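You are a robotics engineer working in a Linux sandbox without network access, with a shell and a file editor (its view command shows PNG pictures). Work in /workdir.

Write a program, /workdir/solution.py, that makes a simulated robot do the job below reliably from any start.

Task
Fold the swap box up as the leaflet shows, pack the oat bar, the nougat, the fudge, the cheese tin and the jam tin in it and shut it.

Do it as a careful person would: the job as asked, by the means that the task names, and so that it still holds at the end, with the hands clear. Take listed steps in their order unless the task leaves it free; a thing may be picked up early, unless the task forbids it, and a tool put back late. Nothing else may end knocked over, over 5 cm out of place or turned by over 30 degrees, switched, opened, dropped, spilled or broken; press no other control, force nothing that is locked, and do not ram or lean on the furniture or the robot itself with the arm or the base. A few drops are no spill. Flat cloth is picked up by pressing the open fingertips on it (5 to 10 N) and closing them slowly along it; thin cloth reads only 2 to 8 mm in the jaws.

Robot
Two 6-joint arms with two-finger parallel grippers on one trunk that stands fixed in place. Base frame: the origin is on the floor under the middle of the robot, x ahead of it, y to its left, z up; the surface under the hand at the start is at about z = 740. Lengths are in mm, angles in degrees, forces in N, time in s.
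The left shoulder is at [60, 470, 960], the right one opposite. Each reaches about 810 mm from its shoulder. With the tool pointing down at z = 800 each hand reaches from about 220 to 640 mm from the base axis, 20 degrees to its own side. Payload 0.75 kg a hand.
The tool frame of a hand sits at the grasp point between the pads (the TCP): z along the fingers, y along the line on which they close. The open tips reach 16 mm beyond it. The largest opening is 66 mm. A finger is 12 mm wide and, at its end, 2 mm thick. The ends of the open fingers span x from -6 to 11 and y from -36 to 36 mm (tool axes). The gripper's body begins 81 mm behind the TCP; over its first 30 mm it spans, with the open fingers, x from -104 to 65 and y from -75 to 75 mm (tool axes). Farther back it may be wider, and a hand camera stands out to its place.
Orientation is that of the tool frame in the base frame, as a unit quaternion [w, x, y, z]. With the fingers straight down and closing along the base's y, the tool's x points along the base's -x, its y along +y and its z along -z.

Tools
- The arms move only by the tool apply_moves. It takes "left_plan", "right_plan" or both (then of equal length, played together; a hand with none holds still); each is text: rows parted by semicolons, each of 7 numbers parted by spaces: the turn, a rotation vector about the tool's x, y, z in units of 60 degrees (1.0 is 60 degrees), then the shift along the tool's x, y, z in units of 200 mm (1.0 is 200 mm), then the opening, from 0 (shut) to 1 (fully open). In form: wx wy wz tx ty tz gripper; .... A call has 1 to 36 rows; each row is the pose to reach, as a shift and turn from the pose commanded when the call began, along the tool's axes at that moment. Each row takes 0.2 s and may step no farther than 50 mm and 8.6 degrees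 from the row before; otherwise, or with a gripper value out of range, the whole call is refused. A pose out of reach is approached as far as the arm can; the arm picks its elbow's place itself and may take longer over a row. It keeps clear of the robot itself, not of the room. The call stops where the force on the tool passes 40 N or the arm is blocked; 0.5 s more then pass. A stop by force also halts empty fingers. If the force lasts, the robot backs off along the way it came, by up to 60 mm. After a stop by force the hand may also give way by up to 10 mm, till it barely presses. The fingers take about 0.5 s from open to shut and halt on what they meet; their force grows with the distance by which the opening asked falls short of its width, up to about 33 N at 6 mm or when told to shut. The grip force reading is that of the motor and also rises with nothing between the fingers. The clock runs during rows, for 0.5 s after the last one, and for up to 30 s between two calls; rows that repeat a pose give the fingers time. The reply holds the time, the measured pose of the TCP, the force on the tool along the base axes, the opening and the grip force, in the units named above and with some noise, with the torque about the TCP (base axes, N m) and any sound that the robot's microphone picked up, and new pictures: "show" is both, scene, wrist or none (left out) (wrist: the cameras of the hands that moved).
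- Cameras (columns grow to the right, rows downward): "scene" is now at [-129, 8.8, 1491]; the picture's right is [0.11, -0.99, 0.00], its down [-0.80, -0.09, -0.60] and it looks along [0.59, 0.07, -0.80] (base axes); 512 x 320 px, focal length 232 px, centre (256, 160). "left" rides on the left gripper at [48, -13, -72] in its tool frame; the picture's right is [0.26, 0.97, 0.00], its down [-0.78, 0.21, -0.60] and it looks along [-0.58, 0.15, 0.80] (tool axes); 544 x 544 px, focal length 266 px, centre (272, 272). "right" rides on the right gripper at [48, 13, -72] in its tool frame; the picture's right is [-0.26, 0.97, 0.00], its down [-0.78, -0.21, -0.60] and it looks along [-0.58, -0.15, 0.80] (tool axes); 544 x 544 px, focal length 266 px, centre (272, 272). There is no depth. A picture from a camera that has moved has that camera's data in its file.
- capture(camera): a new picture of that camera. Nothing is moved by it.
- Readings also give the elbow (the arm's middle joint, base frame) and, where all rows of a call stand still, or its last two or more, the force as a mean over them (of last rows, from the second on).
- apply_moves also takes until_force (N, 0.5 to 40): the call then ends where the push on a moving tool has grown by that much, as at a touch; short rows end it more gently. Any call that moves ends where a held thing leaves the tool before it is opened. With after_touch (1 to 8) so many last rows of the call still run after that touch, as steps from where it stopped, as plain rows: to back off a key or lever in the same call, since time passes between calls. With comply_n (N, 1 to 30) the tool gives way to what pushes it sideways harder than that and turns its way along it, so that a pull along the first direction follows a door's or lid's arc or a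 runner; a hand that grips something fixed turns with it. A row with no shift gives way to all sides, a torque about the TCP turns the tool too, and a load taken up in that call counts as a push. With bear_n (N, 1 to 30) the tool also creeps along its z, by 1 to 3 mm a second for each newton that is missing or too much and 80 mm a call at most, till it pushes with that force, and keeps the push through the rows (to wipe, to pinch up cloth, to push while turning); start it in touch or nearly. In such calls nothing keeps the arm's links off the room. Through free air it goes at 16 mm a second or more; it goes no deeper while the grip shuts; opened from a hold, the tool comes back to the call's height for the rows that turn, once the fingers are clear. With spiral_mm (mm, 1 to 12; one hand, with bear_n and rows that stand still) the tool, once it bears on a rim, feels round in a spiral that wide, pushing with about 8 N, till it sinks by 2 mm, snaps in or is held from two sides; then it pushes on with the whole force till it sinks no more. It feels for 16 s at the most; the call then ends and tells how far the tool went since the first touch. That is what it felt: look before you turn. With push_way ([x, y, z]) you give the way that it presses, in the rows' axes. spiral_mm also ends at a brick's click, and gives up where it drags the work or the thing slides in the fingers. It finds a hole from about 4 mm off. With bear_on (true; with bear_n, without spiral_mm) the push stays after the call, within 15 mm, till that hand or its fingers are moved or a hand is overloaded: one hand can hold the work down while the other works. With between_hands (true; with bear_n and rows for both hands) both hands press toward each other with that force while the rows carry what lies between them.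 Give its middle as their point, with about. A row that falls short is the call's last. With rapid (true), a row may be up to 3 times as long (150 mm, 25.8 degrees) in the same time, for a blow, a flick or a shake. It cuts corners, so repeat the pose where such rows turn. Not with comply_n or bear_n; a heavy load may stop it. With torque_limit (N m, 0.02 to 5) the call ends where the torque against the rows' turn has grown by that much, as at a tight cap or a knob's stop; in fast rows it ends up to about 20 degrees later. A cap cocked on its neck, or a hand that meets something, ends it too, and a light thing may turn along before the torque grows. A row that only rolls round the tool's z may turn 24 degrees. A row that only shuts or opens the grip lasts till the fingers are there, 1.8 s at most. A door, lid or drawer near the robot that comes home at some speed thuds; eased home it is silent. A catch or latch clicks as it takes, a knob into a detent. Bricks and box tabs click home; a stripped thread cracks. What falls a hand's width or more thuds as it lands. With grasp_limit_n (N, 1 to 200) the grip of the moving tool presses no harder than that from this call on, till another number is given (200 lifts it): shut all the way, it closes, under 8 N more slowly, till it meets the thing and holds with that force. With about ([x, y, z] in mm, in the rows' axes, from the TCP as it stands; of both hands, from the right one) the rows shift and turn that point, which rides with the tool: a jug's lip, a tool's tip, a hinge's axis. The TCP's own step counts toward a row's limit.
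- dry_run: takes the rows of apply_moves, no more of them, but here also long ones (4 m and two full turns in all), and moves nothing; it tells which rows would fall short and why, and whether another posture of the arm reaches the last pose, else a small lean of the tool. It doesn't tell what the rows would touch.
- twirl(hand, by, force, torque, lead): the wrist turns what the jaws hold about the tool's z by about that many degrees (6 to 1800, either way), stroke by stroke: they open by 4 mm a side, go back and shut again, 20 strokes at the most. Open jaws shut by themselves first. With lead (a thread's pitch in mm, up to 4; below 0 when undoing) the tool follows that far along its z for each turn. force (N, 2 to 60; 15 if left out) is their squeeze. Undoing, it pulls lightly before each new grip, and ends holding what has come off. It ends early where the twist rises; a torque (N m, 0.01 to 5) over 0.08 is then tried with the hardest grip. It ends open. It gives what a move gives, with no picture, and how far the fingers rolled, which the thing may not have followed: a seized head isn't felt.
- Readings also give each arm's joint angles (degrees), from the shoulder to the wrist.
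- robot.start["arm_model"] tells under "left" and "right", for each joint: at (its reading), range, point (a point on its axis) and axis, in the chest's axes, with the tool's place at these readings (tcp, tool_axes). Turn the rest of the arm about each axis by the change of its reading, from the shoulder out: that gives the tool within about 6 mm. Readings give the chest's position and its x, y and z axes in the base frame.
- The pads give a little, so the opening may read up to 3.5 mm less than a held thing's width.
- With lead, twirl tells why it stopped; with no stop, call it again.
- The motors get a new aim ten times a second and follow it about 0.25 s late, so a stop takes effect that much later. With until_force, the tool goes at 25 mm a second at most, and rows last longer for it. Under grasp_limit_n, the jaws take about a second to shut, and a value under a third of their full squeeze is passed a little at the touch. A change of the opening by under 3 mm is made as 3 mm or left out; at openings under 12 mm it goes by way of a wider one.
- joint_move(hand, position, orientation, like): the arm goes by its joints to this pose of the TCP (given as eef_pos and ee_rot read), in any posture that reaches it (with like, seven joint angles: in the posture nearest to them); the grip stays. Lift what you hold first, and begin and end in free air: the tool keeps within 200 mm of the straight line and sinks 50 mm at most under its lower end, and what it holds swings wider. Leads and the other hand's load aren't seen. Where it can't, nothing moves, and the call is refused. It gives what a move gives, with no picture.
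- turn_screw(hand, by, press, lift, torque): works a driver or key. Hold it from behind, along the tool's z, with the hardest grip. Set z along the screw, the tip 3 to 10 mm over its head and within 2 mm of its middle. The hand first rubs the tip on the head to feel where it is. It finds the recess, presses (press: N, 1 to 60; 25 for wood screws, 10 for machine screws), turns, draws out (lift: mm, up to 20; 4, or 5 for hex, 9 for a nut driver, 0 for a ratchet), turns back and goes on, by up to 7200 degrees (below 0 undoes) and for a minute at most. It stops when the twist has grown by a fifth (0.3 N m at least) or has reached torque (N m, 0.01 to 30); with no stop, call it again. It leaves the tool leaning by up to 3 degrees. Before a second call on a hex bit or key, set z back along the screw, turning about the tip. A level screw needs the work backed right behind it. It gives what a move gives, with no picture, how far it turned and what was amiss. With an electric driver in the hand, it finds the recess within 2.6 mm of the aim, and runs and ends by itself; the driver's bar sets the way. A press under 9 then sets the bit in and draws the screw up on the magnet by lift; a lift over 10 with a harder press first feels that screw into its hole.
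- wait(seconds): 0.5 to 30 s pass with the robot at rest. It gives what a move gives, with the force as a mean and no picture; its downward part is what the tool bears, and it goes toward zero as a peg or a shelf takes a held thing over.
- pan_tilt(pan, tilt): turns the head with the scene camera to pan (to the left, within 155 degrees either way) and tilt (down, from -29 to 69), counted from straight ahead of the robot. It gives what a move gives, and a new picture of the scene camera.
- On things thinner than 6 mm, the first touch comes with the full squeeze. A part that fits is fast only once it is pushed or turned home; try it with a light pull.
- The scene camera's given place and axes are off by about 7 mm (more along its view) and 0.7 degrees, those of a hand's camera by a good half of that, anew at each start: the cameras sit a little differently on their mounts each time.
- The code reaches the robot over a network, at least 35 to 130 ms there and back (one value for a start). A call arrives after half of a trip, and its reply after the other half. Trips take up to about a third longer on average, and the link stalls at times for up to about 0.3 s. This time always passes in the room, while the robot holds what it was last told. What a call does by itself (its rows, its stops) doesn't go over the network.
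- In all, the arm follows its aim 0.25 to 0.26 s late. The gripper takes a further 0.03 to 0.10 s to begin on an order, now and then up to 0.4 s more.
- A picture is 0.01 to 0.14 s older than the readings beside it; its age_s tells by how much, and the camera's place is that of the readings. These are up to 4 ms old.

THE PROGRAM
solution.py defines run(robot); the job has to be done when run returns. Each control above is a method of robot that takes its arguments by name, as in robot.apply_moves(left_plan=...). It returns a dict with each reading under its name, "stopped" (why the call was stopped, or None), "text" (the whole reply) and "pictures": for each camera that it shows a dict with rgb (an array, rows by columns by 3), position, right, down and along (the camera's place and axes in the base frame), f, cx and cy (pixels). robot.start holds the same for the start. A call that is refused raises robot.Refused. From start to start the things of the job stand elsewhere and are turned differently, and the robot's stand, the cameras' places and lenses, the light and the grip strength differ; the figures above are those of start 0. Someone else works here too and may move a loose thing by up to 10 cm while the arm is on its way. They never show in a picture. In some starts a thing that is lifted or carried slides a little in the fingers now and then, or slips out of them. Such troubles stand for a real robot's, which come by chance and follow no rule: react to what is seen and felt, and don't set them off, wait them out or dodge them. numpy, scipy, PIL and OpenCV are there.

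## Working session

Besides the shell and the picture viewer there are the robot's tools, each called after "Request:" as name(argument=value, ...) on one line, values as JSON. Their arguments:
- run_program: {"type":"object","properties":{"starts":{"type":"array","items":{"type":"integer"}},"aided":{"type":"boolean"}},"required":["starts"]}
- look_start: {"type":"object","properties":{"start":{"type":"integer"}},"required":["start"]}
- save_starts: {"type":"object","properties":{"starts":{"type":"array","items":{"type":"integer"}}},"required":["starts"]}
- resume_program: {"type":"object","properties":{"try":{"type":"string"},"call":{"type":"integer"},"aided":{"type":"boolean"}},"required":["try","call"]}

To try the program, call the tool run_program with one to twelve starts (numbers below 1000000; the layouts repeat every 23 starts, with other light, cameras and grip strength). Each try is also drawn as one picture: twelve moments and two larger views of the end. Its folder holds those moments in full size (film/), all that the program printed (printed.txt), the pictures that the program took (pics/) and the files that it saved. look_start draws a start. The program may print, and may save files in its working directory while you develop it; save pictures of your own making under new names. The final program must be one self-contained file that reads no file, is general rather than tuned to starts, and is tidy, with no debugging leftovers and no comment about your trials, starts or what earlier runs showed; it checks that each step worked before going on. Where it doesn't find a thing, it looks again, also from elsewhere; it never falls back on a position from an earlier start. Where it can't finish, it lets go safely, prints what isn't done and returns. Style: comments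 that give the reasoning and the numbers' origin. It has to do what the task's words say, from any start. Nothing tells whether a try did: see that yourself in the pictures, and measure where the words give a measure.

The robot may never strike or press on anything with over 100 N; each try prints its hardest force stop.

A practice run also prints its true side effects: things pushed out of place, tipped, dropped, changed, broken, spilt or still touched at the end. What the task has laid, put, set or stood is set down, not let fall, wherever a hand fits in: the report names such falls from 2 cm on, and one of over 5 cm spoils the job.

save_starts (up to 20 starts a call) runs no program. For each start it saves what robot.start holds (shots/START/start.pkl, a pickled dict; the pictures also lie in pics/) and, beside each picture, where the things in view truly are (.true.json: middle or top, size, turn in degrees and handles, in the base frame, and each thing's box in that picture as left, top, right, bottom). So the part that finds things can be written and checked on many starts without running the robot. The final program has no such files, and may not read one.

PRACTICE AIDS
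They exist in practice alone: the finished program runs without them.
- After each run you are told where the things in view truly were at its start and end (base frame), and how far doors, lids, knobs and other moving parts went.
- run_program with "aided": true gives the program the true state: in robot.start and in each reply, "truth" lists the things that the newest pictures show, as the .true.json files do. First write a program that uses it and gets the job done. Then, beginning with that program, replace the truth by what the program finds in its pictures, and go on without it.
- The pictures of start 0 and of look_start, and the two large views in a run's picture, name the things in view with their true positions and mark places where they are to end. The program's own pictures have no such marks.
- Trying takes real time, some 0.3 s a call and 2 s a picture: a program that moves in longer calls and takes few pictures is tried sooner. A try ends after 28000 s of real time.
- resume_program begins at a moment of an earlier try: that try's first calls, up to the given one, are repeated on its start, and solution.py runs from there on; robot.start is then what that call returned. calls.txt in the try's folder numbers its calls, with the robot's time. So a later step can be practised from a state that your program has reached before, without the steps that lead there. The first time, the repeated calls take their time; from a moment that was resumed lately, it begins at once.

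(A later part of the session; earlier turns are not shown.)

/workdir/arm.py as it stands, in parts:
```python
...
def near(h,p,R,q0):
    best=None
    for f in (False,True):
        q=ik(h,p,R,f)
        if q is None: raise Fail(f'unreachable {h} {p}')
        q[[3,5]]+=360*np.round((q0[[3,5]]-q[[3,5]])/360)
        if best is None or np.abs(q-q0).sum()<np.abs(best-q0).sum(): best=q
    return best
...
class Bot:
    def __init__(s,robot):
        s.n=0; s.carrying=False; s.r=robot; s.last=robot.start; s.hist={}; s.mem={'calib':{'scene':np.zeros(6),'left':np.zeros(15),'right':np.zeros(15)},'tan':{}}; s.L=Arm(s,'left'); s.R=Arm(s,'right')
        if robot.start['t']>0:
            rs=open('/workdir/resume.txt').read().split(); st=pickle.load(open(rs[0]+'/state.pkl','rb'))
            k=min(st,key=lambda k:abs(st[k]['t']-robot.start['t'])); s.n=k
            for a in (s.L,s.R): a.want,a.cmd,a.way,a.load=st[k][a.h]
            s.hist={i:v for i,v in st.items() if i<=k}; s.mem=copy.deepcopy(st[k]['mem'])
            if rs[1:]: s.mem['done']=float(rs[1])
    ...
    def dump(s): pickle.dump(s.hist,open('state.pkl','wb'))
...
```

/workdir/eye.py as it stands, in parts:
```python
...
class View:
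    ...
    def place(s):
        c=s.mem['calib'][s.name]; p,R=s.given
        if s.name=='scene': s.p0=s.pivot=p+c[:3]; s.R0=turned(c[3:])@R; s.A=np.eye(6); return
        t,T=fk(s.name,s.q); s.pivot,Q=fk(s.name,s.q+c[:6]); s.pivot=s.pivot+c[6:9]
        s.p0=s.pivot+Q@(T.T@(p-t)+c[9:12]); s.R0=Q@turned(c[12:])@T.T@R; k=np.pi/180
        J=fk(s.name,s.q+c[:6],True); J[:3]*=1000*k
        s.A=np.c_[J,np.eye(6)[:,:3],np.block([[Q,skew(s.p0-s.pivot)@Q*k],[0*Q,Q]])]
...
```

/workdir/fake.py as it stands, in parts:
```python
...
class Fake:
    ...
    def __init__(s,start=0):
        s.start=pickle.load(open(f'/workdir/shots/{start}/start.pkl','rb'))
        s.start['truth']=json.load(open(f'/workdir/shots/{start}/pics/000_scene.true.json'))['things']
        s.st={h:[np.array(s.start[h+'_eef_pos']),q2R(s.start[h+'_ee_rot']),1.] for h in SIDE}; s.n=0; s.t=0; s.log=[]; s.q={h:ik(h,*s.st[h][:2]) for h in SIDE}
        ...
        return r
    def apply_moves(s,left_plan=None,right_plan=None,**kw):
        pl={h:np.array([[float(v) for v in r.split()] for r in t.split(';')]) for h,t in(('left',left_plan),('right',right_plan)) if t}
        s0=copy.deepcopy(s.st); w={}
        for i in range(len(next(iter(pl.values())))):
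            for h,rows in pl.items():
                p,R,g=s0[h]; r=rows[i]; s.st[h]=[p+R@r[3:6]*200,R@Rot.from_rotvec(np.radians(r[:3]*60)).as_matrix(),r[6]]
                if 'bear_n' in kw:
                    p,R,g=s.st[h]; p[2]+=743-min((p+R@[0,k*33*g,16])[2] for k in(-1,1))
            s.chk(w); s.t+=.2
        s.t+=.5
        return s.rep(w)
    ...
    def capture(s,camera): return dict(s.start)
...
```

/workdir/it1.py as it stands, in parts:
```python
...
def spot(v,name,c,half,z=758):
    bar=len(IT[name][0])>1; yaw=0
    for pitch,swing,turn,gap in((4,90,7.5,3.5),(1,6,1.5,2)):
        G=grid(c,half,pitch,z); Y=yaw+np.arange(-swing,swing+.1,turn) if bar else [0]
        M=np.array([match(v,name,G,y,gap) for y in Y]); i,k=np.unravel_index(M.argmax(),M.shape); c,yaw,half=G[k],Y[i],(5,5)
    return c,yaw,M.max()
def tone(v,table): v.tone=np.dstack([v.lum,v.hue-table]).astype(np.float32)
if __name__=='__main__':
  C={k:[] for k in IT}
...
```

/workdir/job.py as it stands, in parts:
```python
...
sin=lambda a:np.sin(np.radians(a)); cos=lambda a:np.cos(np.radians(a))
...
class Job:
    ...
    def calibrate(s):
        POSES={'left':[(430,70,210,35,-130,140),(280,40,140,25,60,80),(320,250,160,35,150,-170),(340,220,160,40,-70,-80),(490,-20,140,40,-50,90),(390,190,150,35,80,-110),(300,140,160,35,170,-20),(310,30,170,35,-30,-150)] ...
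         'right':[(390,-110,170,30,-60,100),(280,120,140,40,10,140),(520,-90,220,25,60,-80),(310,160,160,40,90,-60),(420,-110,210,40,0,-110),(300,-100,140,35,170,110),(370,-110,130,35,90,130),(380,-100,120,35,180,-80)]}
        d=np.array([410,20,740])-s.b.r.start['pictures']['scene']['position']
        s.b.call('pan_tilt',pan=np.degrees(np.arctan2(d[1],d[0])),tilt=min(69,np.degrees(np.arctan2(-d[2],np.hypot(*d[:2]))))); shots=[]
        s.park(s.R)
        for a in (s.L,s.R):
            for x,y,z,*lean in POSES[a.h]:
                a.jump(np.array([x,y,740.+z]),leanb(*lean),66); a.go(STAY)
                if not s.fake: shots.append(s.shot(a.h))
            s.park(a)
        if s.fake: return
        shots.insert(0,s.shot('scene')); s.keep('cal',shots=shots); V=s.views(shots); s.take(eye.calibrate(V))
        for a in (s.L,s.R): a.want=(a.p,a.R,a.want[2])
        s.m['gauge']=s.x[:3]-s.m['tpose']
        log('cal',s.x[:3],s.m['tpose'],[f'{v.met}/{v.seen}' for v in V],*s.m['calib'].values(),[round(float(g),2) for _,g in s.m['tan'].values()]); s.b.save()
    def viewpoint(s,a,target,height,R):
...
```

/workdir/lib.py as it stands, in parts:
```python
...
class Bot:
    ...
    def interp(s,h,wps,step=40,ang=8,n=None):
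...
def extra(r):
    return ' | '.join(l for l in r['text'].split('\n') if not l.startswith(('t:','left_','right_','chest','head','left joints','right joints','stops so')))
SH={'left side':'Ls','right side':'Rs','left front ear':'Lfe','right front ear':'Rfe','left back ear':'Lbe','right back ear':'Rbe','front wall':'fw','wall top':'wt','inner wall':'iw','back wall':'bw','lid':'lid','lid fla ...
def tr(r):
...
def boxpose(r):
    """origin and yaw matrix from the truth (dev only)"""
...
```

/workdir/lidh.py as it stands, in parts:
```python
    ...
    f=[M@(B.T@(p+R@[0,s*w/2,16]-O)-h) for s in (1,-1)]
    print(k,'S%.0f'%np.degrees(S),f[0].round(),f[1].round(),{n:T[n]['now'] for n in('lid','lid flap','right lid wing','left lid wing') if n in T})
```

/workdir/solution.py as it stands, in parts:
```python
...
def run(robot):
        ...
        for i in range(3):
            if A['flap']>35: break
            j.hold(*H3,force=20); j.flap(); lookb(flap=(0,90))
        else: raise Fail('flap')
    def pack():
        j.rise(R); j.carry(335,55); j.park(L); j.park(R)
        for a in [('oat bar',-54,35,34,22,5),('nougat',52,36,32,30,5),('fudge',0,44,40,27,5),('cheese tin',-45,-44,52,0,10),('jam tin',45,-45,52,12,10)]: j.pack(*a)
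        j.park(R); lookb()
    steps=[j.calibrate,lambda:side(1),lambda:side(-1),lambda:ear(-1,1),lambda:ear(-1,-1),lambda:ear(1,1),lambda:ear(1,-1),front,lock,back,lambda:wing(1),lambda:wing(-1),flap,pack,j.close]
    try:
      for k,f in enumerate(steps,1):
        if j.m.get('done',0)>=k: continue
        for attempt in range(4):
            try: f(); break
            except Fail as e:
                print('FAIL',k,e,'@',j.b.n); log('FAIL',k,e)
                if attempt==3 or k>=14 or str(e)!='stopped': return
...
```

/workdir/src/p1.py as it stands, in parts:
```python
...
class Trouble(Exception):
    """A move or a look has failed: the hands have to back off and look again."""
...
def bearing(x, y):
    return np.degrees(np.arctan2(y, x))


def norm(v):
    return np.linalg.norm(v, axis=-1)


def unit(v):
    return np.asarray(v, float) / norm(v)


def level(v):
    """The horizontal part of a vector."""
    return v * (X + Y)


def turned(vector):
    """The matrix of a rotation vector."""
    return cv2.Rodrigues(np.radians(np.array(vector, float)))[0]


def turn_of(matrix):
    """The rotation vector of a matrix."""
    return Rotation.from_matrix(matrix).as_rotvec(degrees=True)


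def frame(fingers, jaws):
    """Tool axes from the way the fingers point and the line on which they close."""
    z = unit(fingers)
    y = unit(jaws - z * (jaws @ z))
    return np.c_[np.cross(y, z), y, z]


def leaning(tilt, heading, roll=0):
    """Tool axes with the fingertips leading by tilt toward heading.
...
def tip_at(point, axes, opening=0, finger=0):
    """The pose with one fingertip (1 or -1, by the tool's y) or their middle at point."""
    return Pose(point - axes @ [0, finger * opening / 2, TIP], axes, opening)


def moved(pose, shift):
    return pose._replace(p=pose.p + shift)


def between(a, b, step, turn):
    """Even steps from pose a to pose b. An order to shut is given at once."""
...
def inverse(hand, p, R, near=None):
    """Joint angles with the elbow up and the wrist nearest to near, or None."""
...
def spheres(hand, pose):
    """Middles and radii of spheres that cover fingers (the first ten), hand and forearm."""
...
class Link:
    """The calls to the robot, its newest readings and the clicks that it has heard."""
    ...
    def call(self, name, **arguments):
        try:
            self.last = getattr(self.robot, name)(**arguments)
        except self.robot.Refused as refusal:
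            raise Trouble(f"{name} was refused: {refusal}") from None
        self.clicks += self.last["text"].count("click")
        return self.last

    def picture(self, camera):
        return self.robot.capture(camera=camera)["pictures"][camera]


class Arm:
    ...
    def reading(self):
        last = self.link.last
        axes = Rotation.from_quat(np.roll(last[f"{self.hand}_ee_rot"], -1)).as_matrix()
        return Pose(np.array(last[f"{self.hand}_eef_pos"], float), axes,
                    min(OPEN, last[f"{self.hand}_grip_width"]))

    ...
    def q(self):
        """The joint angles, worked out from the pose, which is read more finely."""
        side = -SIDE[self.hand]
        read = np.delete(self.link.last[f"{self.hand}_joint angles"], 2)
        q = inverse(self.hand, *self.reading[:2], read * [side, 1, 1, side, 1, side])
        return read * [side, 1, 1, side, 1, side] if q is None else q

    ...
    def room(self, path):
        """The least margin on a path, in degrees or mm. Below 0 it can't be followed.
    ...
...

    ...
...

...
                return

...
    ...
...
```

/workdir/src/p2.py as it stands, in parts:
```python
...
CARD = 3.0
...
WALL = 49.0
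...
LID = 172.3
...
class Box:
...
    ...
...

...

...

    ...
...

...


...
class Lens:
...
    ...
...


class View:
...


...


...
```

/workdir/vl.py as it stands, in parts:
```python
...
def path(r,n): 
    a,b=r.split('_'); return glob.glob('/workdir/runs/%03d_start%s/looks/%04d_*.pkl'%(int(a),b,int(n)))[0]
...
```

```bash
        if self.gap(path) < min(0, self.gap([self.want]) - 2):
            raise Trouble("the hands would meet")

        q, way = self.joints(self.want, self.q), self.way
        rows, creep = [self.command], 0
        for i, pose in enumerate(path):
            before, q = q, self.joints(pose, q)
            if q is None or before is None:
                raise Trouble("a pose is out of reach")
            # A joint's friction has changed sides after 0.15 degrees of travel.
            way = np.clip(way + (q - before) / 0.15, -1, 1)
            force = self.load + (load - self.load) * min(1, (i + 1) / ramp)
            p, R = self._aim(q, way, force)
            if "bear_n" in options:     # the robot then sees to the height itself
                creep = p[2] - self._aim(q, way, np.r_[force[:2], self.load[2]])[0][2]
            rows += between(rows[-1], Pose(p - Z * creep, R, pose.w), 48, 8.4)
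        self.want, self.load, self.way = path[-1], load, way
        self._send(rows[1:], options)
        if "bear_n" in options:
            self.command = moved(self.command, Z * creep)
            self.take_height()

    def _aim(self, q, way, force):
        """The command under which the arm rests at q and exerts force."""
        give = np.degrees(jacobian(self.hand, q)[:3].T @ force / STIFFNESS)
        return forward(self.hand, q - trailing(q, way, -force[2]) + give)

    def _send(self, rows, options):
        while rows:
            p, R, _ = self.command
            part = rows[:36]
            table = [np.r_[turn_of(R.T @ row.R) / 60, R.T @ (row.p - p) / 200,
                           np.clip(row.w / OPEN, 0, 1)] for row in part]
            options[f"{self.hand}_plan"] = ";".join(
                " ".join(f"{value:.5f}" for value in row) for row in table)
            if "bear_n" in options:
                options["push_way"] = list(R.T @ -Z)
            reply = self.link.call("apply_moves", **options)
            count = self._rows_done(reply) or len(part)
            self.command, rows = part[count - 1], rows[count:]
            if reply["stopped"]:
                # Take up the path again, and the other hand's press, which a stop ends.
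                self.command = self.reading._replace(w=self.command.w)
                rows = between(self.command, part[count - 1], 20, 5) + rows
                press = -self.other.load[2]
                self.other.reset()
                if press > 1:
                    self.other.bear(press, settle=3, bear_on=True)

    def _rows_done(self, reply):
        """The row at which a call has ended for a harmless reason, if it has."""
        text = reply["text"]
        if not reply["stopped"]:
            if "out of reach" not in text:
                return None
            short = re.search(r"row (\d+):.*?short by ([\d.]+) mm and ([\d.]+) deg", text)
            if short and float(short[2]) < 4 and float(short[3]) < 7:
                return int(short[1])
        elif "held thing left" in text and not self.carrying:
            # Card that springs out of the jaws is reported like a dropped thing.
            return int(re.search(r"stopped in row (\d+)", text)[1])
        self.reset()
        self.other.reset()
        raise Trouble(reply["stopped"] or "a pose is out of reach")

    def take_height(self):
        """Go on from the height at which the tool has come to rest."""
        shift = Z * (self.pose.p[2] - self.want.p[2])
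        self.want, self.command = moved(self.want, shift), moved(self.command, shift)

    def by(self, shift, **options):
        self.go(Pose(self.want.p + shift), **options)

    def grip(self, opening, force=200, **options):
        """Set the opening, and give the fingers the time to get there."""
        self.go(Pose(w=opening), STAY, STAY, grasp_limit_n=force, **options)

    def bear(self, press, *poses, side=0, settle=6, **options):
        """Press down with a known force, and push sideways with side."""
        self.go(*poses, *[STAY] * settle, load=side - Z * press, bear_n=press, **options)

    def land(self, press=4):
        """Creep down until the tool rests on something."""
        for settle in (9, 4, 4, 4, 4):
            height = self.pose.p[2]
            self.bear(press, settle=settle)
            if abs(self.pose.p[2] - height) < 0.3:
                return

    def drive(self, *poses, within=4, most=25, **options):
        """Go, then lean on what resists, with up to most N, until the tool is there."""
        self.go(*poses, **options)
        for _ in range(3):
            short = self.want.p - self.pose.p
            if norm(short) < within:
                return
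            J = jacobian(self.hand, self.q)[:3]
            force = self.load + 0.7 * np.linalg.solve(J / STIFFNESS @ J.T, short / 1000)
            self.go(load=force * min(1, most / norm(force)))

    def jump(self, pose):
        """Go through free air by the joints, so that the wrist can't wind up."""
        start, end = self.joints(self.want, self.q), self.joints(pose)
        if start is None or end is None:
            raise Trouble("a pose is out of reach")
        count = int(np.abs(end - start).max() / 15) + 1
        floor, path = min(pose.p[2], self.want.p[2]), []
        for q in np.linspace(start, end, count + 1)[1:]:
            p, R = forward(self.hand, q + self.lens.errors[:6])
            p = p + self.lens.errors[6:9]
            path.append(Pose(np.r_[p[:2], max(p[2], floor)], R, pose.w))
        self.go(*path, step=45, turn=8, load=0)
        # Nothing is touched here, so what is missing is an error in command. Up to
        # 2 degrees of it are the wrist's own friction.
        slip = self.pose.R @ self.want.R.T
        slip = slip if norm(turn_of(slip)) > 2 else np.eye(3)
        p, R, w = self.command
        self.command = Pose(p + self.pose.p - self.want.p, slip @ R, w)
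E
cat > p2.py <<'E'


# ---------------------------------------------------------------- the box model

# The blank, in its own coordinates: u runs from the left side to the right side, v
# from the front wall to the lid. The figures are measured in pictures of it. A panel
# has its parent, a point on its hinge, the way it leads off that, and its outline.
Panel = namedtuple("Panel", "parent hinge outward outline")
CARD = 3.0
HALF_U, HALF_V = 101.5, 91.5    # from the base's middle to its hinges
WALL = 49.0
WALL_TOP = 7.0
EAR_V = 88.0                    # where the ears are hinged
LID = 172.3
WING_U = 96.0
LEFT, RIGHT, FRONT, BACK = -1, 1, -1, 1
NAME_U = {LEFT: "left", RIGHT: "right"}
NAME_V = {FRONT: "front", BACK: "back"}


def blank():
    def across(parent, *corners):
        v = corners[0][1]
        outline = list(corners) + [(-u, v) for u, v in corners[::-1]]
        return Panel(parent, (0, v), (0, np.sign(v)), outline)

    def beside(su, parent, hinge, outward, outline):
        return Panel(parent, (su * hinge[0], hinge[1]), (su * outward[0], outward[1]),
                     [(su * u, v) for u, v in outline])

    panels = {"base": across(None, (101.5, -91.5), (101.5, 91.5))}
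    for su, name in NAME_U.items():
        side = f"{name}_side"
        panels[side] = beside(su, "base", (101.5, 0), (1, 0), [
            (101.5, -88.5), (150.5, -88.5), (150.5, 88.5), (101.5, 88.5)])
        for sv, end in ((FRONT, -147), (BACK, 143.5)):
            panels[f"{name}_{NAME_V[sv]}_ear"] = beside(su, side, (125, sv * 88.5), (0, sv), [
                (104.5, sv * 88.5), (104.5, end), (138.5, end), (148.5, sv * 125),
                (148.5, sv * 88.5)])
    panels["front_wall"] = across("base", (103, -91.5), (103, -140.5))
    panels["wall_top"] = across("front_wall", (99, -140.5), (99, -147.4))
    panels["inner_wall"] = across("wall_top", (98, -147.4), (96, -193))
    panels["back_wall"] = across("base", (101.5, 91.5), (101.5, 140.7))
    panels["lid"] = across("back_wall", (97, 140.7), (97, 313))
    panels["flap"] = across("lid", (92, 313), (80, 355))
    for su, name in NAME_U.items():
        panels[f"{name}_wing"] = beside(su, "lid", (97, 230), (1, 0), [
            (97, 147), (107, 149.5), (117, 157), (126, 168), (133, 182), (137, 195),
            (137, 292), (97, 307)])
    return panels


def outline_points(pitch=7):
    """Points along the cut edges: panel number, place and outward normal of each."""
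    rows = []
    for number, (name, panel) in enumerate(PANELS.items()):
        corners = np.array(panel.outline, float)
        hinges = [p for p in PANELS.values() if p.parent and (p is panel or p.parent == name)]
        for a, b in zip(corners, np.roll(corners, -1, 0)):
            if any(norm(([a, b] - np.array(p.hinge)) @ p.outward) < 0.1 for p in hinges):
                continue
            out = unit((b - a)[::-1] * [1, -1])
            out *= np.sign(out @ (a - corners.mean(0)))
            count = max(1, int(norm(b - a) / pitch))
            rows += [(number, *(a + (b - a) * (k + 0.5) / count), *out) for k in range(count)]
    rows = np.array(rows)
    # The inner wall's two tabs stand out by the card's thickness.
    rows[(rows[:, 2] == -193) & (np.abs(np.abs(rows[:, 1]) - 55.5) < 17.5), 2] -= CARD
    return rows[:, 0].astype(int), rows[:, 1:3], rows[:, 3:]


def half_planes(outline):
    corners = np.array(outline, float)
    normals = (np.roll(corners, -1, 0) - corners)[:, ::-1] * [1, -1]
    normals /= norm(normals)[:, None]
    normals *= np.sign(((corners - corners.mean(0)) * normals).sum(1))[:, None]
    return normals, (normals * corners).sum(1)


PANELS = blank()
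NAMES = list(PANELS)
OWNER, RIM, RIM_OUT = outline_points()
BOUNDS = [half_planes(panel.outline) for panel in PANELS.values()]
SLABS = [np.array([(u, v, z) for u, v in panel.outline for z in (-CARD / 2, CARD / 2)])
         for panel in PANELS.values()]
# A state of the box is its x, y and yaw, then the hinge angles (0 flat, 90 shut).
INDEX = {name: 3 + k for k, name in enumerate(NAMES[1:])}
STATE = 3 + len(INDEX)


class Box:
    """What is known of the box."""

    def __init__(self, state):
        self.state = np.array(state, float)
        self.origin = np.r_[state[:2], TABLE]
        self.yaw = state[2]
        self.axes = turned(Z * self.yaw)

    def __getitem__(self, hinge):
        return self.state[INDEX[hinge]]

    def bent(self, **angles):
        state = self.state.copy()
        state[[INDEX[hinge] for hinge in angles]] = list(angles.values())
        return Box(state)

    def placed(self, origin, yaw):
        return Box(np.r_[origin[:2], yaw, self.state[3:]])

    def way(self, u, v, z=0):
        return self.axes @ [u, v, z]

    def point(self, u, v, z=0):
        return self.origin + self.way(u, v, z)

    def local(self, point):
        return (point - self.origin) @ self.axes

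    def lid_frame(self, back_wall, lid):
        """The lid's hinge, the way along the lid and the normal of its inner face."""
        slope = back_wall + lid
        hinge = self.point(0, HALF_V + WALL * cos(back_wall), CARD / 2 + WALL * sin(back_wall))
        return hinge, self.way(0, cos(slope), sin(slope)), self.way(0, -sin(slope), cos(slope))


def panel_frames(state):
    """The axes and origin of each panel's middle plane."""
    axes, origins = [turned(Z * state[2])], [np.r_[state[:2], TABLE + CARD / 2]]
    for name, k in INDEX.items():
        parent, (u, v), (out_u, out_v), _ = PANELS[name]
        parent, hinge = NAMES.index(parent), np.array([u, v, 0])
        fold = turned([out_v * state[k], -out_u * state[k], 0])
        axes.append(axes[parent] @ fold)
        origins.append(axes[parent] @ (hinge - fold @ hinge) + origins[parent])
    return np.array(axes), np.array(origins)


def in_room(frames, index, local):
    """Where outline points are, given their places in their own panels."""
    axes, origins = frames
    return np.einsum("nij,nj->ni", axes[OWNER[index]], local) + origins[OWNER[index]]


def hits(frames, eye, points, grow=0):
    """Where rays from eye meet each panel: 1 at their point, inf if they miss it."""
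    found = []
    for axes, origin, (normals, limits) in zip(*frames, BOUNDS):
        start, ray = (eye - origin) @ axes, (points - eye) @ axes
        far = -start[2] / (ray[:, 2] + 1e-9)
        outside = ((start[:2] + ray[:, :2] * far[:, None]) @ normals.T - limits).max(1)
        found.append(np.where((far > 0) & (outside < grow), far, np.inf))
    return np.array(found)


def hanging_on(hinges):
    """Which outline points move with these hinges."""
    moving = set()
    for name, panel in PANELS.items():
        if name in hinges or panel.parent in moving:
            moving.add(name)
    return np.isin(OWNER, [NAMES.index(name) for name in moving])


# ------------------------------------------------------------------ the cameras

# Hue is (ln red/green, ln green/blue): shade doesn't change it, and a colour cast
# only shifts it. Card differs from the table along TAN.
TAN = np.array([0.6, 0.8], np.float32)
NOT_TAN = np.array([0.8, -0.6], np.float32)
Edges = namedtuple("Edges", "index local pixel normal backed scale")


class Lens:
    """What is learnt about one camera.

    The scene camera's errors are a shift and a turn. A hand camera's are its arm's
    six joint offsets, the shift of the arm's foot, and the shift and turn of its
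    mount. spread is their likely size, from the robot's description.
    """

    def __init__(self, name):
        self.name = name
        self.spread = np.array([6, 6, 6, 0.8, 0.8, 0.8] if name == "scene" else
                               [1, 0.5, 0.7, 2.5, 2.5, 2.5, 6, 6, 2, 3, 3, 4, 0.4, 0.4, 0.4])
        self.forget()

    def forget(self):
        self.errors = np.zeros(len(self.spread))
        self.card = self.table = None       # their hues in this camera


class View:
    """A picture, where it was taken from, and which of its pixels show card.

    slack is the small shift and turn by which this one picture may be off its
    camera's calibration. It is widest for a hand that is bent by pressing.
    """

    def __init__(self, lens, picture, q=None, pressing=False):
        self.lens, self.q = lens, q
        self.focus = picture["f"]
        self.centre = np.array([picture["cx"], picture["cy"]]) - 0.5
        self.given = (np.array(picture["position"], float),
                      np.c_[picture["right"], picture["down"], picture["along"]])
        self.slack = np.zeros(6)
        self.spread = np.repeat((0.7, 0.05) if q is None else
                                (2.5, 1) if pressing else (1, 0.25), 3)
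        self.seen = self.met = 0
        self.apply_errors()
        image = np.log(cv2.GaussianBlur(picture["rgb"].astype(np.float32), (0, 0), 0.7) + 4)
        self.light, self.hue = image.mean(2), image[..., :2] - image[..., 1:]
        if lens.card is None:
            self.learn_hues()
        self.sort_pixels()

    def apply_errors(self):
        """Place the camera, and note how its place follows from each of the errors."""
        errors, (p, R) = self.lens.errors, self.given
        if self.q is None:
            self.eye = self.pivot = p + errors[:3]
            self.axes, self.effect = turned(errors[3:]) @ R, np.eye(6)
            return
        hand, degree = self.lens.name, np.pi / 180
        read_p, read_R = forward(hand, self.q)
        true_p, true_R = forward(hand, self.q + errors[:6])
        self.pivot = true_p + errors[6:9]
        self.eye = self.pivot + true_R @ (read_R.T @ (p - read_p) + errors[9:12])
        self.axes = true_R @ turned(errors[12:]) @ read_R.T @ R
        joints = jacobian(hand, self.q + errors[:6])
        joints[:3] *= 1000 * degree
        lever = np.cross(np.eye(3), self.eye - self.pivot) @ true_R * degree
        mount = np.block([[true_R, lever], [np.zeros((3, 3)), true_R]])
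        self.effect = np.c_[joints, np.eye(6)[:, :3], mount]

    def camera(self, nudge=0):
        slack = self.slack + nudge
        turn = turned(slack[3:])
        return self.pivot + turn @ (self.eye - self.pivot) + slack[:3], turn @ self.axes

    def project(self, points, nudge=0):
        eye, axes = self.camera(nudge)
        ray = (points - eye) @ axes
        return self.centre + self.focus * ray[..., :2] / np.maximum(ray[..., 2:], 1)

    @staticmethod
    def sample(image, pixels):
        """The image's values at an array of pixels, 0 outside it."""
        pixels = pixels.astype(np.float32)
        return cv2.remap(image, pixels[..., 0], pixels[..., 1], cv2.INTER_LINEAR)

    def learn_hues(self):
        """In front of the robot, all that isn't dark is either card or table."""
        pixels = self.project(grid((410, 125, TABLE), (160, 275), 5))[None]
        hue, light = self.sample(self.hue, pixels)[0], self.sample(self.light, pixels)[0]
        hue = hue[light > np.percentile(light, 90) - 0.9]
        tan = hue @ TAN > np.percentile(hue @ TAN, (8, 92)).mean()
        if tan.all() or not tan.any():
            raise Trouble("the blank isn't in view")
        self.lens.card, self.lens.table = np.median(hue[tan], 0), np.median(hue[~tan], 0)

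    def sort_pixels(self):
        """card is 1 on card. free is 0 on the dark arms, which may hide anything."""
        off = self.hue - self.lens.card
        tan = off @ TAN / ((self.lens.card - self.lens.table) @ TAN)    # -1 on the table
        card = (np.clip(1 + tan, 0, 1) * np.clip(3 - 2.5 * tan, 0, 1)
                * np.clip(2 - np.abs(off @ NOT_TAN) / 0.1, 0, 1))
        sure = card > 0.85
        usual = np.percentile(self.light[sure], 60) if sure.any() else self.light.mean()
        self.card = (card * np.clip((self.light - usual + 1.3) / 0.3, 0, 1)).astype(np.float32)
        dark = ((self.card < 0.6) & (self.light < usual - 0.2)).astype(np.uint8)
        dark = cv2.morphologyEx(dark, cv2.MORPH_OPEN, np.ones((4, 4)))
        self.free = 1 - cv2.dilate(dark, np.ones((5, 5))).astype(np.float32)
        self.vote = (2 * self.card - 1) * self.free

    def cover(self, frames):
        """The pixels of card less those of table that the model covers."""
        mask = np.zeros(self.vote[::2, ::2].shape, np.uint8)
        eye, axes = self.camera()
        for panel_axes, origin, slab in zip(*frames, SLABS):
            corners = slab @ panel_axes.T + origin
            if ((corners - eye) @ axes[:, 2]).min() > 15:
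                pixels = np.round(self.project(corners) * 8).astype(np.int32)
                cv2.fillConvexPoly(mask, cv2.convexHull(pixels), 1, shift=4)
        return 4 * (mask * self.vote[::2, ::2]).sum()

    def edges(self, frames, pick=True, cropped=True):
        """The outline points that the box doesn't hide from this camera.

        backed are those with more of the box behind them; scale is in mm a pixel.
        """
        index = np.flatnonzero(pick & (OWNER >= 0))
        eye, camera_axes = self.camera()
        axes = frames[0][OWNER[index]]
        out, up = np.einsum("nij,nj->ni", axes[:, :, :2], RIM_OUT[index]), axes[:, :, 2]
        # Of the card's two faces, take the one whose edge makes the outline.
        local = np.c_[RIM[index], np.zeros(len(index))]
        sight = in_room(frames, index, local) - eye
        local[:, 2] = -CARD / 2 * np.sign((sight * up).sum(1) * (sight * out).sum(1))
        points = in_room(frames, index, local)
        pixel, depth = self.project(points), (points - eye) @ camera_axes[:, 2]
        along = self.project(points + np.cross(up, out)) - pixel
        normal = along[:, ::-1] * [1, -1] / (norm(along)[:, None] + 1e-9)
        normal *= np.sign((normal * (self.project(points + out) - pixel)).sum(1))[:, None]

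        nearest = hits(frames, eye, points, grow=1)
        nearest[OWNER[index], np.arange(len(index))] = np.inf
        scale = depth / self.focus
        shown = (depth > 20) & (nearest.min(0) > 1 - 5 / norm(sight))
        shown &= norm(along) * scale > 0.25         # not seen end on
        if cropped:
            shown &= (np.abs(pixel - self.centre) < self.centre).all(1)
        beyond = np.c_[(pixel + 3 * normal - self.centre) / self.focus, np.ones(len(index))]
        backed = np.isfinite(hits(frames, eye, eye + beyond @ camera_axes.T)).any(0)
        return Edges(*(a[shown] for a in (index, local, pixel, normal, backed, scale)))

    def response(self, edges, reach):
        """Edge strength (0 to 1) within reach pixels of each point, and where it counts.

        An edge against the table is a step in hue, one against card a step in light.
        """
        steps = np.arange(-reach - 2, reach + 3)[:, None]
        line = edges.pixel[:, None] + edges.normal[:, None] * steps
        aside = (edges.normal[:, ::-1] * [1.5, -1.5])[:, None]
        card, light, free = (np.mean([self.sample(image, line + k * aside) for k in (-1, 0, 1)], 0)
                             for image in (self.card, self.light, self.free))

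        def fall(a):
            return (a[:, :-4] + a[:, 1:-3] - a[:, 3:-1] - a[:, 4:]) / 2

        outer = np.clip(fall(card) / 0.8, 0, 1)
        inner = np.tanh(np.abs(fall(light)) / 0.2) * np.minimum(card[:, :-4], card[:, 4:])
        clear = np.minimum(free[:, :-4], free[:, 4:]) > 0.9
        return np.where(edges.backed[:, None], inner, outer) * clear, clear


def grid(middle, half, pitch):
    """Points on a level grid that reaches half to either side of middle."""
    x, y = (np.arange(-h, h + 0.1, pitch) for h in half)
    return np.stack(np.meshgrid(x, y, 0), -1).reshape(-1, 3) + middle


# ------------------------------------------------------------- finding the box

def find(view, state, span=140, swing=45):
    """Search widely for the place with card inside the outline and table outside."""
    frames = panel_frames(state)
    edges = view.edges(frames, cropped=False)
    outer = np.flatnonzero(~edges.backed)[::2]
    if len(outer) == 0:
        return state
    middle = np.r_[state[:2], 0]
    points = in_room(frames, edges.index[outer], edges.local[outer]) - middle
    places = grid(middle, (span, span), 8)
    reach = 12 / np.median(edges.scale)
    vote = cv2.GaussianBlur(view.vote, (0, 0), reach / 2)
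    out = edges.normal[outer] * reach
    turns, marks = np.arange(-swing, swing + 1, 3.0), []
    for turn in turns:
        pixels = view.project(points @ turned(Z * turn).T + places[:, None])
        marks.append((view.sample(vote, pixels - out) - view.sample(vote, pixels + out)).mean(1))
    turn, place = np.unravel_index(np.argmax(marks), (len(turns), len(places)))
    return np.r_[places[place, :2], state[2] + turns[turn], state[3:]]


def match_edges(view, edges, reach):
    """For each point: the way (mm) to the best edge near it, its weight and its noise.

    The view also notes how much of the outer outline is seen, and how much is met.
    """
    wide = int(np.clip(round(reach / np.median(edges.scale)), 2, 40))
    strength, clear = view.response(edges, wide)
    # Card against card is faint, and trusted only once the fit is close.
    strength[edges.backed] *= 0.6 if reach <= 8 else 0
    steps = np.arange(-wide, wide + 1)
    best = (strength * np.exp(-0.5 * (steps / wide) ** 2))[:, 1:-1].argmax(1) + 1
    before, peak, after = (strength[np.arange(len(best)), best + k] for k in (-1, 0, 1))
    fine = np.clip((after - before) / (2 * np.maximum(2 * peak - before - after, 1e-3)), -1, 1)
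    miss = (steps[best] + fine) * edges.scale
    noise = np.hypot(0.6 * edges.scale, np.where(edges.backed, 1.5, 0.6))
    seen = ~edges.backed & clear[:, wide]
    view.seen = seen.sum()
    view.met = (seen & (peak > 0.2) & (np.abs(miss) < 2 + noise)).sum()
    return miss, (peak > 0.2) * peak / (2 * noise) ** 2, noise


def fit(views, start, spread, reaches=(16, 12, 8, 5, 3, 3), pick=True, lenses=()):
    """Pull the model's edges onto the pictures' by robust least squares.

    The unknowns are the parts of the state that have a spread, each view's slack and
    the errors of the given lenses. Each round looks for edges within its reach (mm).
    """
    state, free = np.array(start, float), np.flatnonzero(spread)
    spreads = [spread[free]] + [v.spread for v in views] + [lens.spread for lens in lenses]
    ends = np.cumsum([len(part) for part in spreads])
    column = dict(zip([*views, *lenses], map(slice, ends, ends[1:])))
    prior, nudge = 1 / np.concatenate(spreads) ** 2, 0.01

    for reach in reaches:
        frames = panel_frames(state)
        nudged = [panel_frames(state + nudge * np.eye(STATE)[k]) for k in free]
        rows = [np.zeros((0, len(prior) + 3))]
        for view in views:
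            edges = view.edges(frames, pick)
            view.seen = view.met = 0
            if len(edges.index) < 3:
                continue
            points = in_room(frames, *edges[:2])
            pixels = [view.project(in_room(other, *edges[:2])) for other in nudged]
            pixels += [view.project(points, nudge * way) for way in np.eye(6)]
            rates = (((pixels - edges.pixel) * edges.normal).sum(2) * edges.scale / nudge).T
            J = np.zeros((len(points), len(prior)))
            J[:, :len(free)], J[:, column[view]] = rates[:, :-6], rates[:, -6:]
            if view.lens in column:
                J[:, column[view.lens]] = rates[:, -6:] @ view.effect
            rows.append(np.c_[(J, *match_edges(view, edges, reach))])
        rows = np.concatenate(rows)
        J, (miss, weight, noise) = rows[:, :-3], rows[:, -3:].T
        so_far = np.concatenate([(state - start)[free]] + [v.slack for v in views]
                                + [lens.errors for lens in lenses])
        step = np.zeros(len(prior))
        for allowed in reach / np.arange(1, 5):
            misfit = (miss - J @ step) / np.maximum(allowed, 1.5 * noise)
            weighted = J.T * weight / (1 + misfit ** 2) ** 2
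            step = np.linalg.solve(weighted @ J + np.diag(prior), weighted @ miss - prior * so_far)
        state[free] += step[:len(free)]
        for lens in lenses:
            lens.errors = lens.errors + step[column[lens]]
        for view in views:
            view.slack = view.slack + step[column[view]]
            view.apply_errors()
    return state


def agreement(views):
    """The share of the outline that the last fit has met; little seen counts as poor."""
    return sum(view.met for view in views) / max(60, sum(view.seen for view in views))


def likeness(views, state, pick):
    """How well a state explains the pictures, in units of about one edge point."""
    frames, mark = panel_frames(state), 0
    for view in views:
        scale = norm(view.eye - frames[1][0]) / view.focus
        trust = min(1, 1.5 / scale)         # a far camera blurs what it sees
        mark += trust * view.cover(frames) * scale ** 2 / 150
        edges = view.edges(frames, pick)
        if len(edges.index):
            strength, clear = view.response(edges, 2)
            strength = (strength * [0.6, 0.9, 1, 0.9, 0.6]).max(1)
            mark += trust * ((strength - np.where(edges.backed, 0.25, 0.3)) * clear[:, 2]).sum()
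    return mark


def sweep(views, state, hinge):
    """Try a hinge through its whole range. It takes clear evidence to leave the start."""
    low = -60 if hinge.endswith("ear") else -10 if hinge in ("wall_top", "lid") else 0
    angles = np.arange(low, 111, 2.5)
    states = np.tile(state, (len(angles), 1))
    states[:, INDEX[hinge]] = angles
    pick = hanging_on([hinge])
    marks = [likeness(views, other, pick) for other in states]
    return states[np.argmax(marks + 4 * np.exp(-0.5 * ((angles - state[INDEX[hinge]]) / 8) ** 2))]


def measure(views, box, expected):
    """The box as the pictures show it, after work on the expected hinges.

    Hinges in a row hide each other's errors, so they are searched twice: from where
    the work should have left them, and from where they were before it.
    """
    for view in views:
        view.slack = np.zeros(6)
    spread = np.r_[10, 10, 3, np.zeros(len(INDEX))]
    box = Box(fit(views, box.state, spread, pick=~hanging_on(expected)))
    hoped = box.bent(**expected).state
    starts = [hoped]
    if len(expected) > 1 and np.abs(hoped - box.state).max() > 15:
        starts.append(box.state)
    for hinge in expected:
        starts = [sweep(views, state, hinge) for state in starts]
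        spread[INDEX[hinge]] = 3
    marks = [likeness(views, state, hanging_on(expected)) for state in starts]
    best = starts[-1] if marks[-1] > marks[0] + 4 else starts[0]
    return Box(fit(views, best, spread, (4, 3, 3)))


# ----------------------------------------------------------- finding the things

# size: the top's length and width. hue: relative to the table's. grip: a force that
# doesn't dent it (food dents from 7 N on). slot: its place (u, v) in the box.
# The bars go side by side at the back and the tins in front of them, which leaves
# 15 mm along the sides for the wings and 10 mm along the front for the flap.
Thing = namedtuple("Thing", "name size hue grip slot")
Sighting = namedtuple("Sighting", "top heading mark")
THINGS = [Thing("oat bar", (92, 34), (-0.08, 0.27), 5, (-54, 35)),
          Thing("nougat", (80, 32), (0.70, 0.11), 5, (52, 36)),
          Thing("fudge", (70, 40), (0.01, 0.05), 5, (0, 42)),
          Thing("cheese tin", (52, 52), (0.16, 0.75), 10, (-45, -44)),
          Thing("jam tin", (52, 52), (-0.02, -0.07), 10, (45, -44))]
THING_HEIGHT = 18.0     # all five, to within a millimetre


def is_tin(thing):
    return thing.size[0] == thing.size[1]


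def top_outline(thing, heading):
    """Points round a thing's top, from its middle, and their outward normals."""
    length, width = np.array(thing.size) / 2
    if is_tin(thing):
        # What stands out is the label, inside a rim 2 mm wide.
        normals = np.array([(cos(a), sin(a), 0) for a in range(0, 360, 18)])
        return normals * (width - 2), normals
    rows = [(k * length, t * width, 0, k, 0, 0) for k in (-1, 1) for t in np.linspace(-.75, .75, 4)]
    rows += [(t * length, k * width, 0, 0, k, 0) for k in (-1, 1) for t in np.linspace(-.9, .9, 6)]
    return [part @ turned(Z * heading).T for part in np.hsplit(np.array(rows), 2)]


def sight(view, thing, middle, half):
    """The best place for a thing's top within half of middle, with a mark up to 1.

    Just inside its outline a top has the thing's hue. Across the outline that hue
    ends, or the light falls: side faces and the shade round them are darker. The
    mark is the share of the outline at which this holds.
    """
    hue = np.array(thing.hue, np.float32)
    tone = np.dstack([view.light, view.hue - view.lens.table]).astype(np.float32)
    like = np.exp(-0.5 * (norm(tone[..., 1:] - hue) / (0.03 + 0.3 * norm(hue))) ** 2)
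    heading = 90
    for pitch, swing, turn, gap in ((4, 90, 7.5, 3.5), (1, 6, 1.5, 2)):
        places = grid(middle, half, pitch)
        if pitch > 1:       # leave out the places that have nothing of that hue
            near = view.sample(cv2.blur(like, (15, 15)), view.project(places)[:, None])[:, 0]
            places = places[near >= min(0.1, near.max())]
        headings = heading + (np.zeros(1) if is_tin(thing) else np.arange(-swing, swing + 1, turn))
        marks = []
        for candidate in headings:
            points, normals = top_outline(thing, candidate)
            inside, outside = (view.project(places[:, None] + points + normals * k * gap)
                               for k in (-1, 1))
            beyond = view.sample(tone, outside)
            fall = view.sample(tone, inside) - beyond
            step = np.maximum(fall[..., 0] / 0.12, fall[..., 1:] @ hue / (0.4 * hue @ hue + 0.01))
            marks.append((view.sample(like, inside) * np.tanh(step) * (beyond[..., 0] > 0)).mean(1))
        turn, place = np.unravel_index(np.argmax(marks), (len(headings), len(places)))
        middle, heading, half = places[place], headings[turn], (5, 5)
    return Sighting(middle, heading, np.max(marks))
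E
cd /workdir && python3 - <<'E'
import pickle,json
for k in range(20):
    s=pickle.load(open(f'shots/{k}/start.pkl','rb')); T=json.load(open(f'shots/{k}/pics/000_scene.true.json'))['things']
    print(k,s['chest position'],s['arm_model']['left']['point'][1],[t['centre'][2] for t in T if t['name']=='swap box'],end=' | ')
E
```

```text
0 [0.0, -0.0, 960.0] [60.0, 470.0, 0.0] [741.0] | 1 [0.1, 0.1, 959.9] [60.0, 470.0, 0.0] [741.0] | 2 [-0.1, 0.1, 960.1] [60.0, 470.0, 0.0] [741.0] | 3 [0.1, 0.1, 960.1] [60.0, 470.0, 0.0] [741.0] | 4 [0.0, 0.1, 960.1] [60.0, 470.0, 0.0] [741.0] | 5 [0.0, 0.2, 960.0] [60.0, 470.0, 0.0] [741.0] | 6 [-0.0, 0.1, 960.2] [60.0, 470.0, 0.0] [741.0] | 7 [0.1, 0.1, 959.9] [60.0, 470.0, 0.0] [741.0] | 8 [0.1, 0.1, 959.7] [60.0, 470.0, 0.0] [741.0] | 9 [0.0, 0.0, 960.0] [60.0, 470.0, 0.0] [741.0] | 10 [0.1, -0.1, 959.9] [60.0, 470.0, 0.0] [741.0] | 11 [0.0, -0.0, 959.9] [60.0, 470.0, 0.0] [741.0] | 12 [-0.0, 0.0, 960.0] [60.0, 470.0, 0.0] [741.0] | 13 [-0.0, -0.2, 959.9] [60.0, 470.0, 0.0] [741.0] | 14 [0.2, 0.0, 960.1] [60.0, 470.0, 0.0] [741.0] | 15 [0.1, -0.0, 959.9] [60.0, 470.0, 0.0] [741.0] | 16 [-0.1, 0.0, 960.2] [60.0, 470.0, 0.0] [741.0] | 17 [0.0, -0.2, 960.1] [60.0, 470.0, 0.0] [741.0] | 18 [-0.0, -0.1, 960.0] [60.0, 470.0, 0.0] [741.0] | 19 [-0.0, 0.0, 959.9] [60.0, 470.0, 0.0] [741.0] | 
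```

```bash
cd /workdir/src && python3 - <<'E'
s=open('p2.py').read()
old=s[s.index('def outline_points'):s.index('def half_planes')]
new='''def outline_points(pitch=7):
    """Points round the panels: panel number, place, outward normal, and if on its hinge."""
    def along_hinge(panel, *ends):
        return panel.parent and norm((ends - np.array(panel.hinge)) @ panel.outward) < 0.1

    rows = []
    for number, (name, panel) in enumerate(PANELS.items()):
        corners = np.array(panel.outline, float)
        for a, b in zip(corners, np.roll(corners, -1, 0)):
            if any(child.parent == name and along_hinge(child, a, b) for child in PANELS.values()):
                continue
            out = unit((b - a)[::-1] * [1, -1])
            out *= np.sign(out @ (a - corners.mean(0)))
            count = max(1, int(norm(b - a) / pitch))
            rows += [(number, *(a + (b - a) * (k + 0.5) / count), *out, along_hinge(panel, a, b))
                     for k in range(count)]
    rows = np.array(rows)
    # The inner wall's two tabs stand out by the card's thickness.
    rows[(rows[:, 2] == -193) & (np.abs(np.abs(rows[:, 1]) - 55.5) < 17.5), 2] -= CARD
    return rows[:, 0].astype(int), rows[:, 1:3], rows[:, 3:5], rows[:, 5] > 0


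'''
s=s.replace(old,new).replace("OWNER, RIM, RIM_OUT = outline_points()","OWNER, RIM, RIM_OUT, CREASE = outline_points()")
s=s.replace("""        local[:, 2] = -CARD / 2 * np.sign((sight * up).sum(1) * (sight * out).sum(1))
""","""        far_edge = np.where(CREASE[index], 1, np.sign((sight * out).sum(1)))
        local[:, 2] = -CARD / 2 * np.sign((sight * up).sum(1)) * far_edge
""")
s=s.replace("""        return Edges(*(a[shown]""","""        shown &= ~(backed & CREASE[index])          # a crease shows only against the table
        return Edges(*(a[shown]""")
s=s.replace('(-54, 35)','(-57, 35)').replace('(52, 36)','(57, 36)')
open('p2.py','w').write(s)
E
cat > p3.py <<'E'


# --------------------------------------------------------------------- the job

# Where a hand holds the box down with its shut fingertips, and how it leans there.
# Each spot is over 12 mm from any crease, whose groove would grip the tips, and each
# lean keeps that hand out of the way of the one that works.
Spot = namedtuple("Spot", "hand u v lean")
DRAG = Spot("left", 0, 60, (25, -60, 0))
SWING = Spot("left", 50, 175, (0, -40, 0))
PIVOT = Spot("right", 0, -58, (40, 90, -70))
HOLD_SIDE = {su: Spot("right", -8 * su, -58, (40, 90, 70 * su)) for su in (LEFT, RIGHT)}
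HOLD_EAR = {(LEFT, BACK): HOLD_SIDE[LEFT],
            (LEFT, FRONT): Spot("right", 58, -128, (37, 88, 167)),
            (RIGHT, BACK): PIVOT,
            (RIGHT, FRONT): Spot("right", -63, -128, (30, 96, 114))}
HOLD_FRONT = Spot("left", 5, 15, (30, -92, -50))
HOLD_LID = Spot("right", 0, 45, (32, 75, 0))

# Where the box is put for each kind of work, so that both hands reach it, stay off
# the robot's deck, and keep clear of the things and of the rig on the left.
AT_SIDE = {LEFT: (412, 128), RIGHT: (362, 132)}
AT_EARS = {LEFT: (412, 128), RIGHT: (338, 160)}
AT_FRONT, AT_LOCK, AT_LID, AT_PACK = (338, 155), (335, 92), (400, 50), (335, 55)
YAW = 2.0

# Where a hand's camera looks at the box from: its aim (u, v), height and lean.
Stand = namedtuple("Stand", "hand u v height lean")
ABOVE = {su: Stand("left", 35 * su, 0, 340, (12, 0, 0)) for su in (LEFT, 0, RIGHT)}
FROM_FRONT = Stand("right", 0, -130, 260, (25, 90, 0))
OVER_LID = Stand("left", 0, 190, 420, (15, -20, 0))

# Hand poses (x, y, height, tilt, heading, roll) for the calibration. Each has the
# blank in view wherever it lies, and together they turn every joint widely.
CALIBRATION = {
    "left": [(430, 70, 210, 35, -130, 140), (280, 40, 140, 25, 60, 80),
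             (320, 250, 160, 35, 150, -170), (340, 220, 160, 40, -70, -80),
             (490, -20, 140, 40, -50, 90), (390, 190, 150, 35, 80, -110),
             (300, 140, 160, 35, 170, -20), (310, 30, 170, 35, -30, -150)],
    "right": [(390, -110, 170, 30, -60, 100), (280, 120, 140, 40, 10, 140),
              (520, -90, 220, 25, 60, -80), (310, 160, 160, 40, 90, -60),
              (420, -110, 210, 40, 0, -110), (300, -100, 140, 35, 170, 110),
              (370, -110, 130, 35, 90, 130), (380, -100, 120, 35, 180, -80)]}
PARKED = {"left": (370, 330, 1040), "right": (370, -220, 900)}


class Hands:
    """Looking at the box, getting about it, holding it and shifting it."""

    def __init__(self, robot):
        self.link = Link(robot)
        self.scene = Lens("scene")
        self.arms = {hand: Arm(self.link, hand, Lens(hand)) for hand in SIDE}
        self.left, self.right = self.arms.values()
        self.left.other, self.right.other = self.right, self.left
        self.box = None
        self.expected = {}      # hinges worked on since the last look, and their due angles

    # Looking

    def view(self, arm=None):
        if arm is None:
            return View(self.scene, self.link.picture("scene"))
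        return View(arm.lens, self.link.picture(arm.hand), arm.q, arm.pressing)

    def calibrate(self):
        """Find the blank, and from many views of it the errors of arms and cameras."""
        to_table = np.array([410, 20, TABLE]) - self.link.robot.start["pictures"]["scene"]["position"]
        self.link.call("pan_tilt", pan=bearing(*to_table[:2]),
                       tilt=min(69, bearing(norm(to_table[:2]), -to_table[2])))
        self.park(self.right)
        self.park(self.left)
        lenses = [self.scene, self.left.lens, self.right.lens]
        views = [self.view()]
        for arm in self.arms.values():
            for x, y, height, *lean in CALIBRATION[arm.hand]:
                arm.jump(Pose(np.array([x, y, TABLE + height]), leaning(*lean), OPEN))
                arm.go(STAY)
                views.append(self.view(arm))
            self.park(arm)
        # Anywhere in front of the robot will do as a start: the search is wide.
        flat, spread = np.r_[390, 65, 8, np.zeros(len(INDEX))], np.r_[30, 30, 10, np.zeros(len(INDEX))]
        before, after = (fit([view], find(view, flat, span=184), spread)
                         for view in (views[0], self.view()))
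        state = fit(views, after, spread, (40, 40, 25, 16, 8, 5, 3, 3), lenses=lenses)
        # If someone has moved the blank meanwhile, the views don't belong together.
        if norm(before - after) < 5 and agreement(views) > 0.8:
            self.box = Box(state)
        else:
            for lens in lenses:
                lens.forget()
        for arm in self.arms.values():
            arm.want = arm.pose._replace(w=arm.want.w)

    def aim_camera(self, arm, target, height, lean):
        """Put a hand's camera over target, where its open fingers don't hide that."""
        axes = leaning(*lean)
        ray = axes @ unit([-0.2, 0, 1])
        camera = axes @ [48, -13 * SIDE[arm.hand], -72]
        self.reach(arm, Pose(target + ray * height / ray[2] - camera, axes, OPEN))
        arm.go(STAY)

    def look(self, stand=None):
        """Measure the box's place and the hinges that have been worked on."""
        if stand:
            self.aim_camera(self.arms[stand.hand], self.box.point(stand.u, stand.v), *stand[3:])
        views = [self.view()]
        views += [self.view(arm) for arm in self.arms.values()
                  if stand and arm.hand == stand.hand or norm(arm.pose.p - self.box.origin) < 250]
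        box = measure(views, self.box, self.expected)
        share = agreement(views)
        if share < 0.85:        # it may have been moved a long way
            found = Box(find(views[0], self.box.bent(**self.expected).state))
            other = measure(views, self.box.placed(found.origin, found.yaw), self.expected)
            if agreement(views) > share:
                box, share = other, agreement(views)
        if share < 0.6:
            raise Trouble("the box can't be made out")
        self.box, self.expected = box, {}

    def recover(self):
        """After trouble: get clear, and look until the box is found again."""
        self.back_off()
        if self.box is None:
            return
        for stand in (ABOVE[0], FROM_FRONT, OVER_LID):
            try:
                return self.look(stand)
            except Trouble:
                for arm in self.arms.values():
                    self.park(arm)
                self.expected = {hinge: self.box[hinge] for hinge in INDEX} | self.expected
        raise Trouble("the box can't be found")

    # Getting about

    def travel_height(self, arm):
        """75 mm over the box. The right hand keeps away from a lid that lies back."""
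        if self.box is None:
            return TABLE + 125
        top = 0
        for box in (self.box, self.box.bent(**self.expected)):
            if arm is self.left or box["back_wall"] > 35:
                corners = [slab @ axes.T + origin
                           for axes, origin, slab in zip(*panel_frames(box.state), SLABS)]
                top = max(top, np.concatenate(corners)[:, 2].max())
        return max(TABLE + 125, top + 75)

    def rise(self, arm):
        if arm.pressing:        # let the arm unbend first, or it would drag the box
            arm.go(Pose(arm.pose.p), STAY, STAY, STAY, load=0)
            arm.by(Z * 22, step=8)
            arm.take_height()
        climb = self.travel_height(arm) - arm.want.p[2]
        if climb > 5:
            arm.by(Z * climb, load=0)

    def reach(self, arm, pose):
        """Go up, across and down to pose. An idle hand that is in the way is parked."""
        self.rise(arm)
        over = moved(pose, Z * max(0, self.travel_height(arm) - pose.p[2]))
        if not arm.other.pressing and arm.gap([over, pose]) < 100:
            self.park(arm.other)
        arm.jump(over)
        if over.p[2] > pose.p[2]:
            arm.go(pose)

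    def park(self, arm):
        self.rise(arm)
        arm.jump(Pose(np.array(PARKED[arm.hand], float), leaning(0, 0), arm.want.w))

    def back_off(self):
        """Set down what is carried, let go and rise, the upper hand first."""
        for arm in sorted(self.arms.values(), key=lambda arm: -arm.pose.p[2]):
            for _ in range(3):
                try:
                    carrying, arm.carrying = arm.carrying, False
                    if carrying and arm.pose.w > 10:
                        arm.land(3)
                    if arm.tip()[2] < self.travel_height(arm) - 25:
                        if arm.pose.w > 0.8:
                            arm.go(Pose(w=min(OPEN, arm.pose.w + 20)), STAY, load=0)
                        arm.by(-25 * arm.want.R[:, 2], step=8, load=0)
                    self.rise(arm)
                    break
                except Trouble:
                    continue

    # Holding and shifting the box

    def is_on(self, spot):
        arm = self.arms[spot.hand]
        return (norm(arm.tip() - self.box.point(spot.u, spot.v, CARD)) < 12
                and norm(turn_of(arm.pose.R.T @ leaning(*spot.lean))) < 9)

    def touch(self, spot):
        """Set a hand's shut fingertips on a spot."""
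        arm = self.arms[spot.hand]
        if not self.is_on(spot):
            self.reach(arm, tip_at(self.box.point(spot.u, spot.v, 14), leaning(*spot.lean)))
            arm.land(8)
        return arm

    def lies_at(self, place, within, skew=7):
        return norm(self.box.origin[:2] - place) < within and abs(self.box.yaw - YAW) < skew

    def brace(self, spot, stand, place=None):
        """Have the box at place, held down on spot, and seen since it was last touched."""
        holder = self.arms[spot.hand]
        for _ in range(4):
            if holder.pressing and self.is_on(spot) and (not place or self.lies_at(place, 18)):
                return
            if place:
                self.bring(place)
            self.rise(holder.other)
            # The folds push the box with up to 13 N, and pads grip card with about 0.8.
            self.touch(spot).bear(18, bear_on=True)
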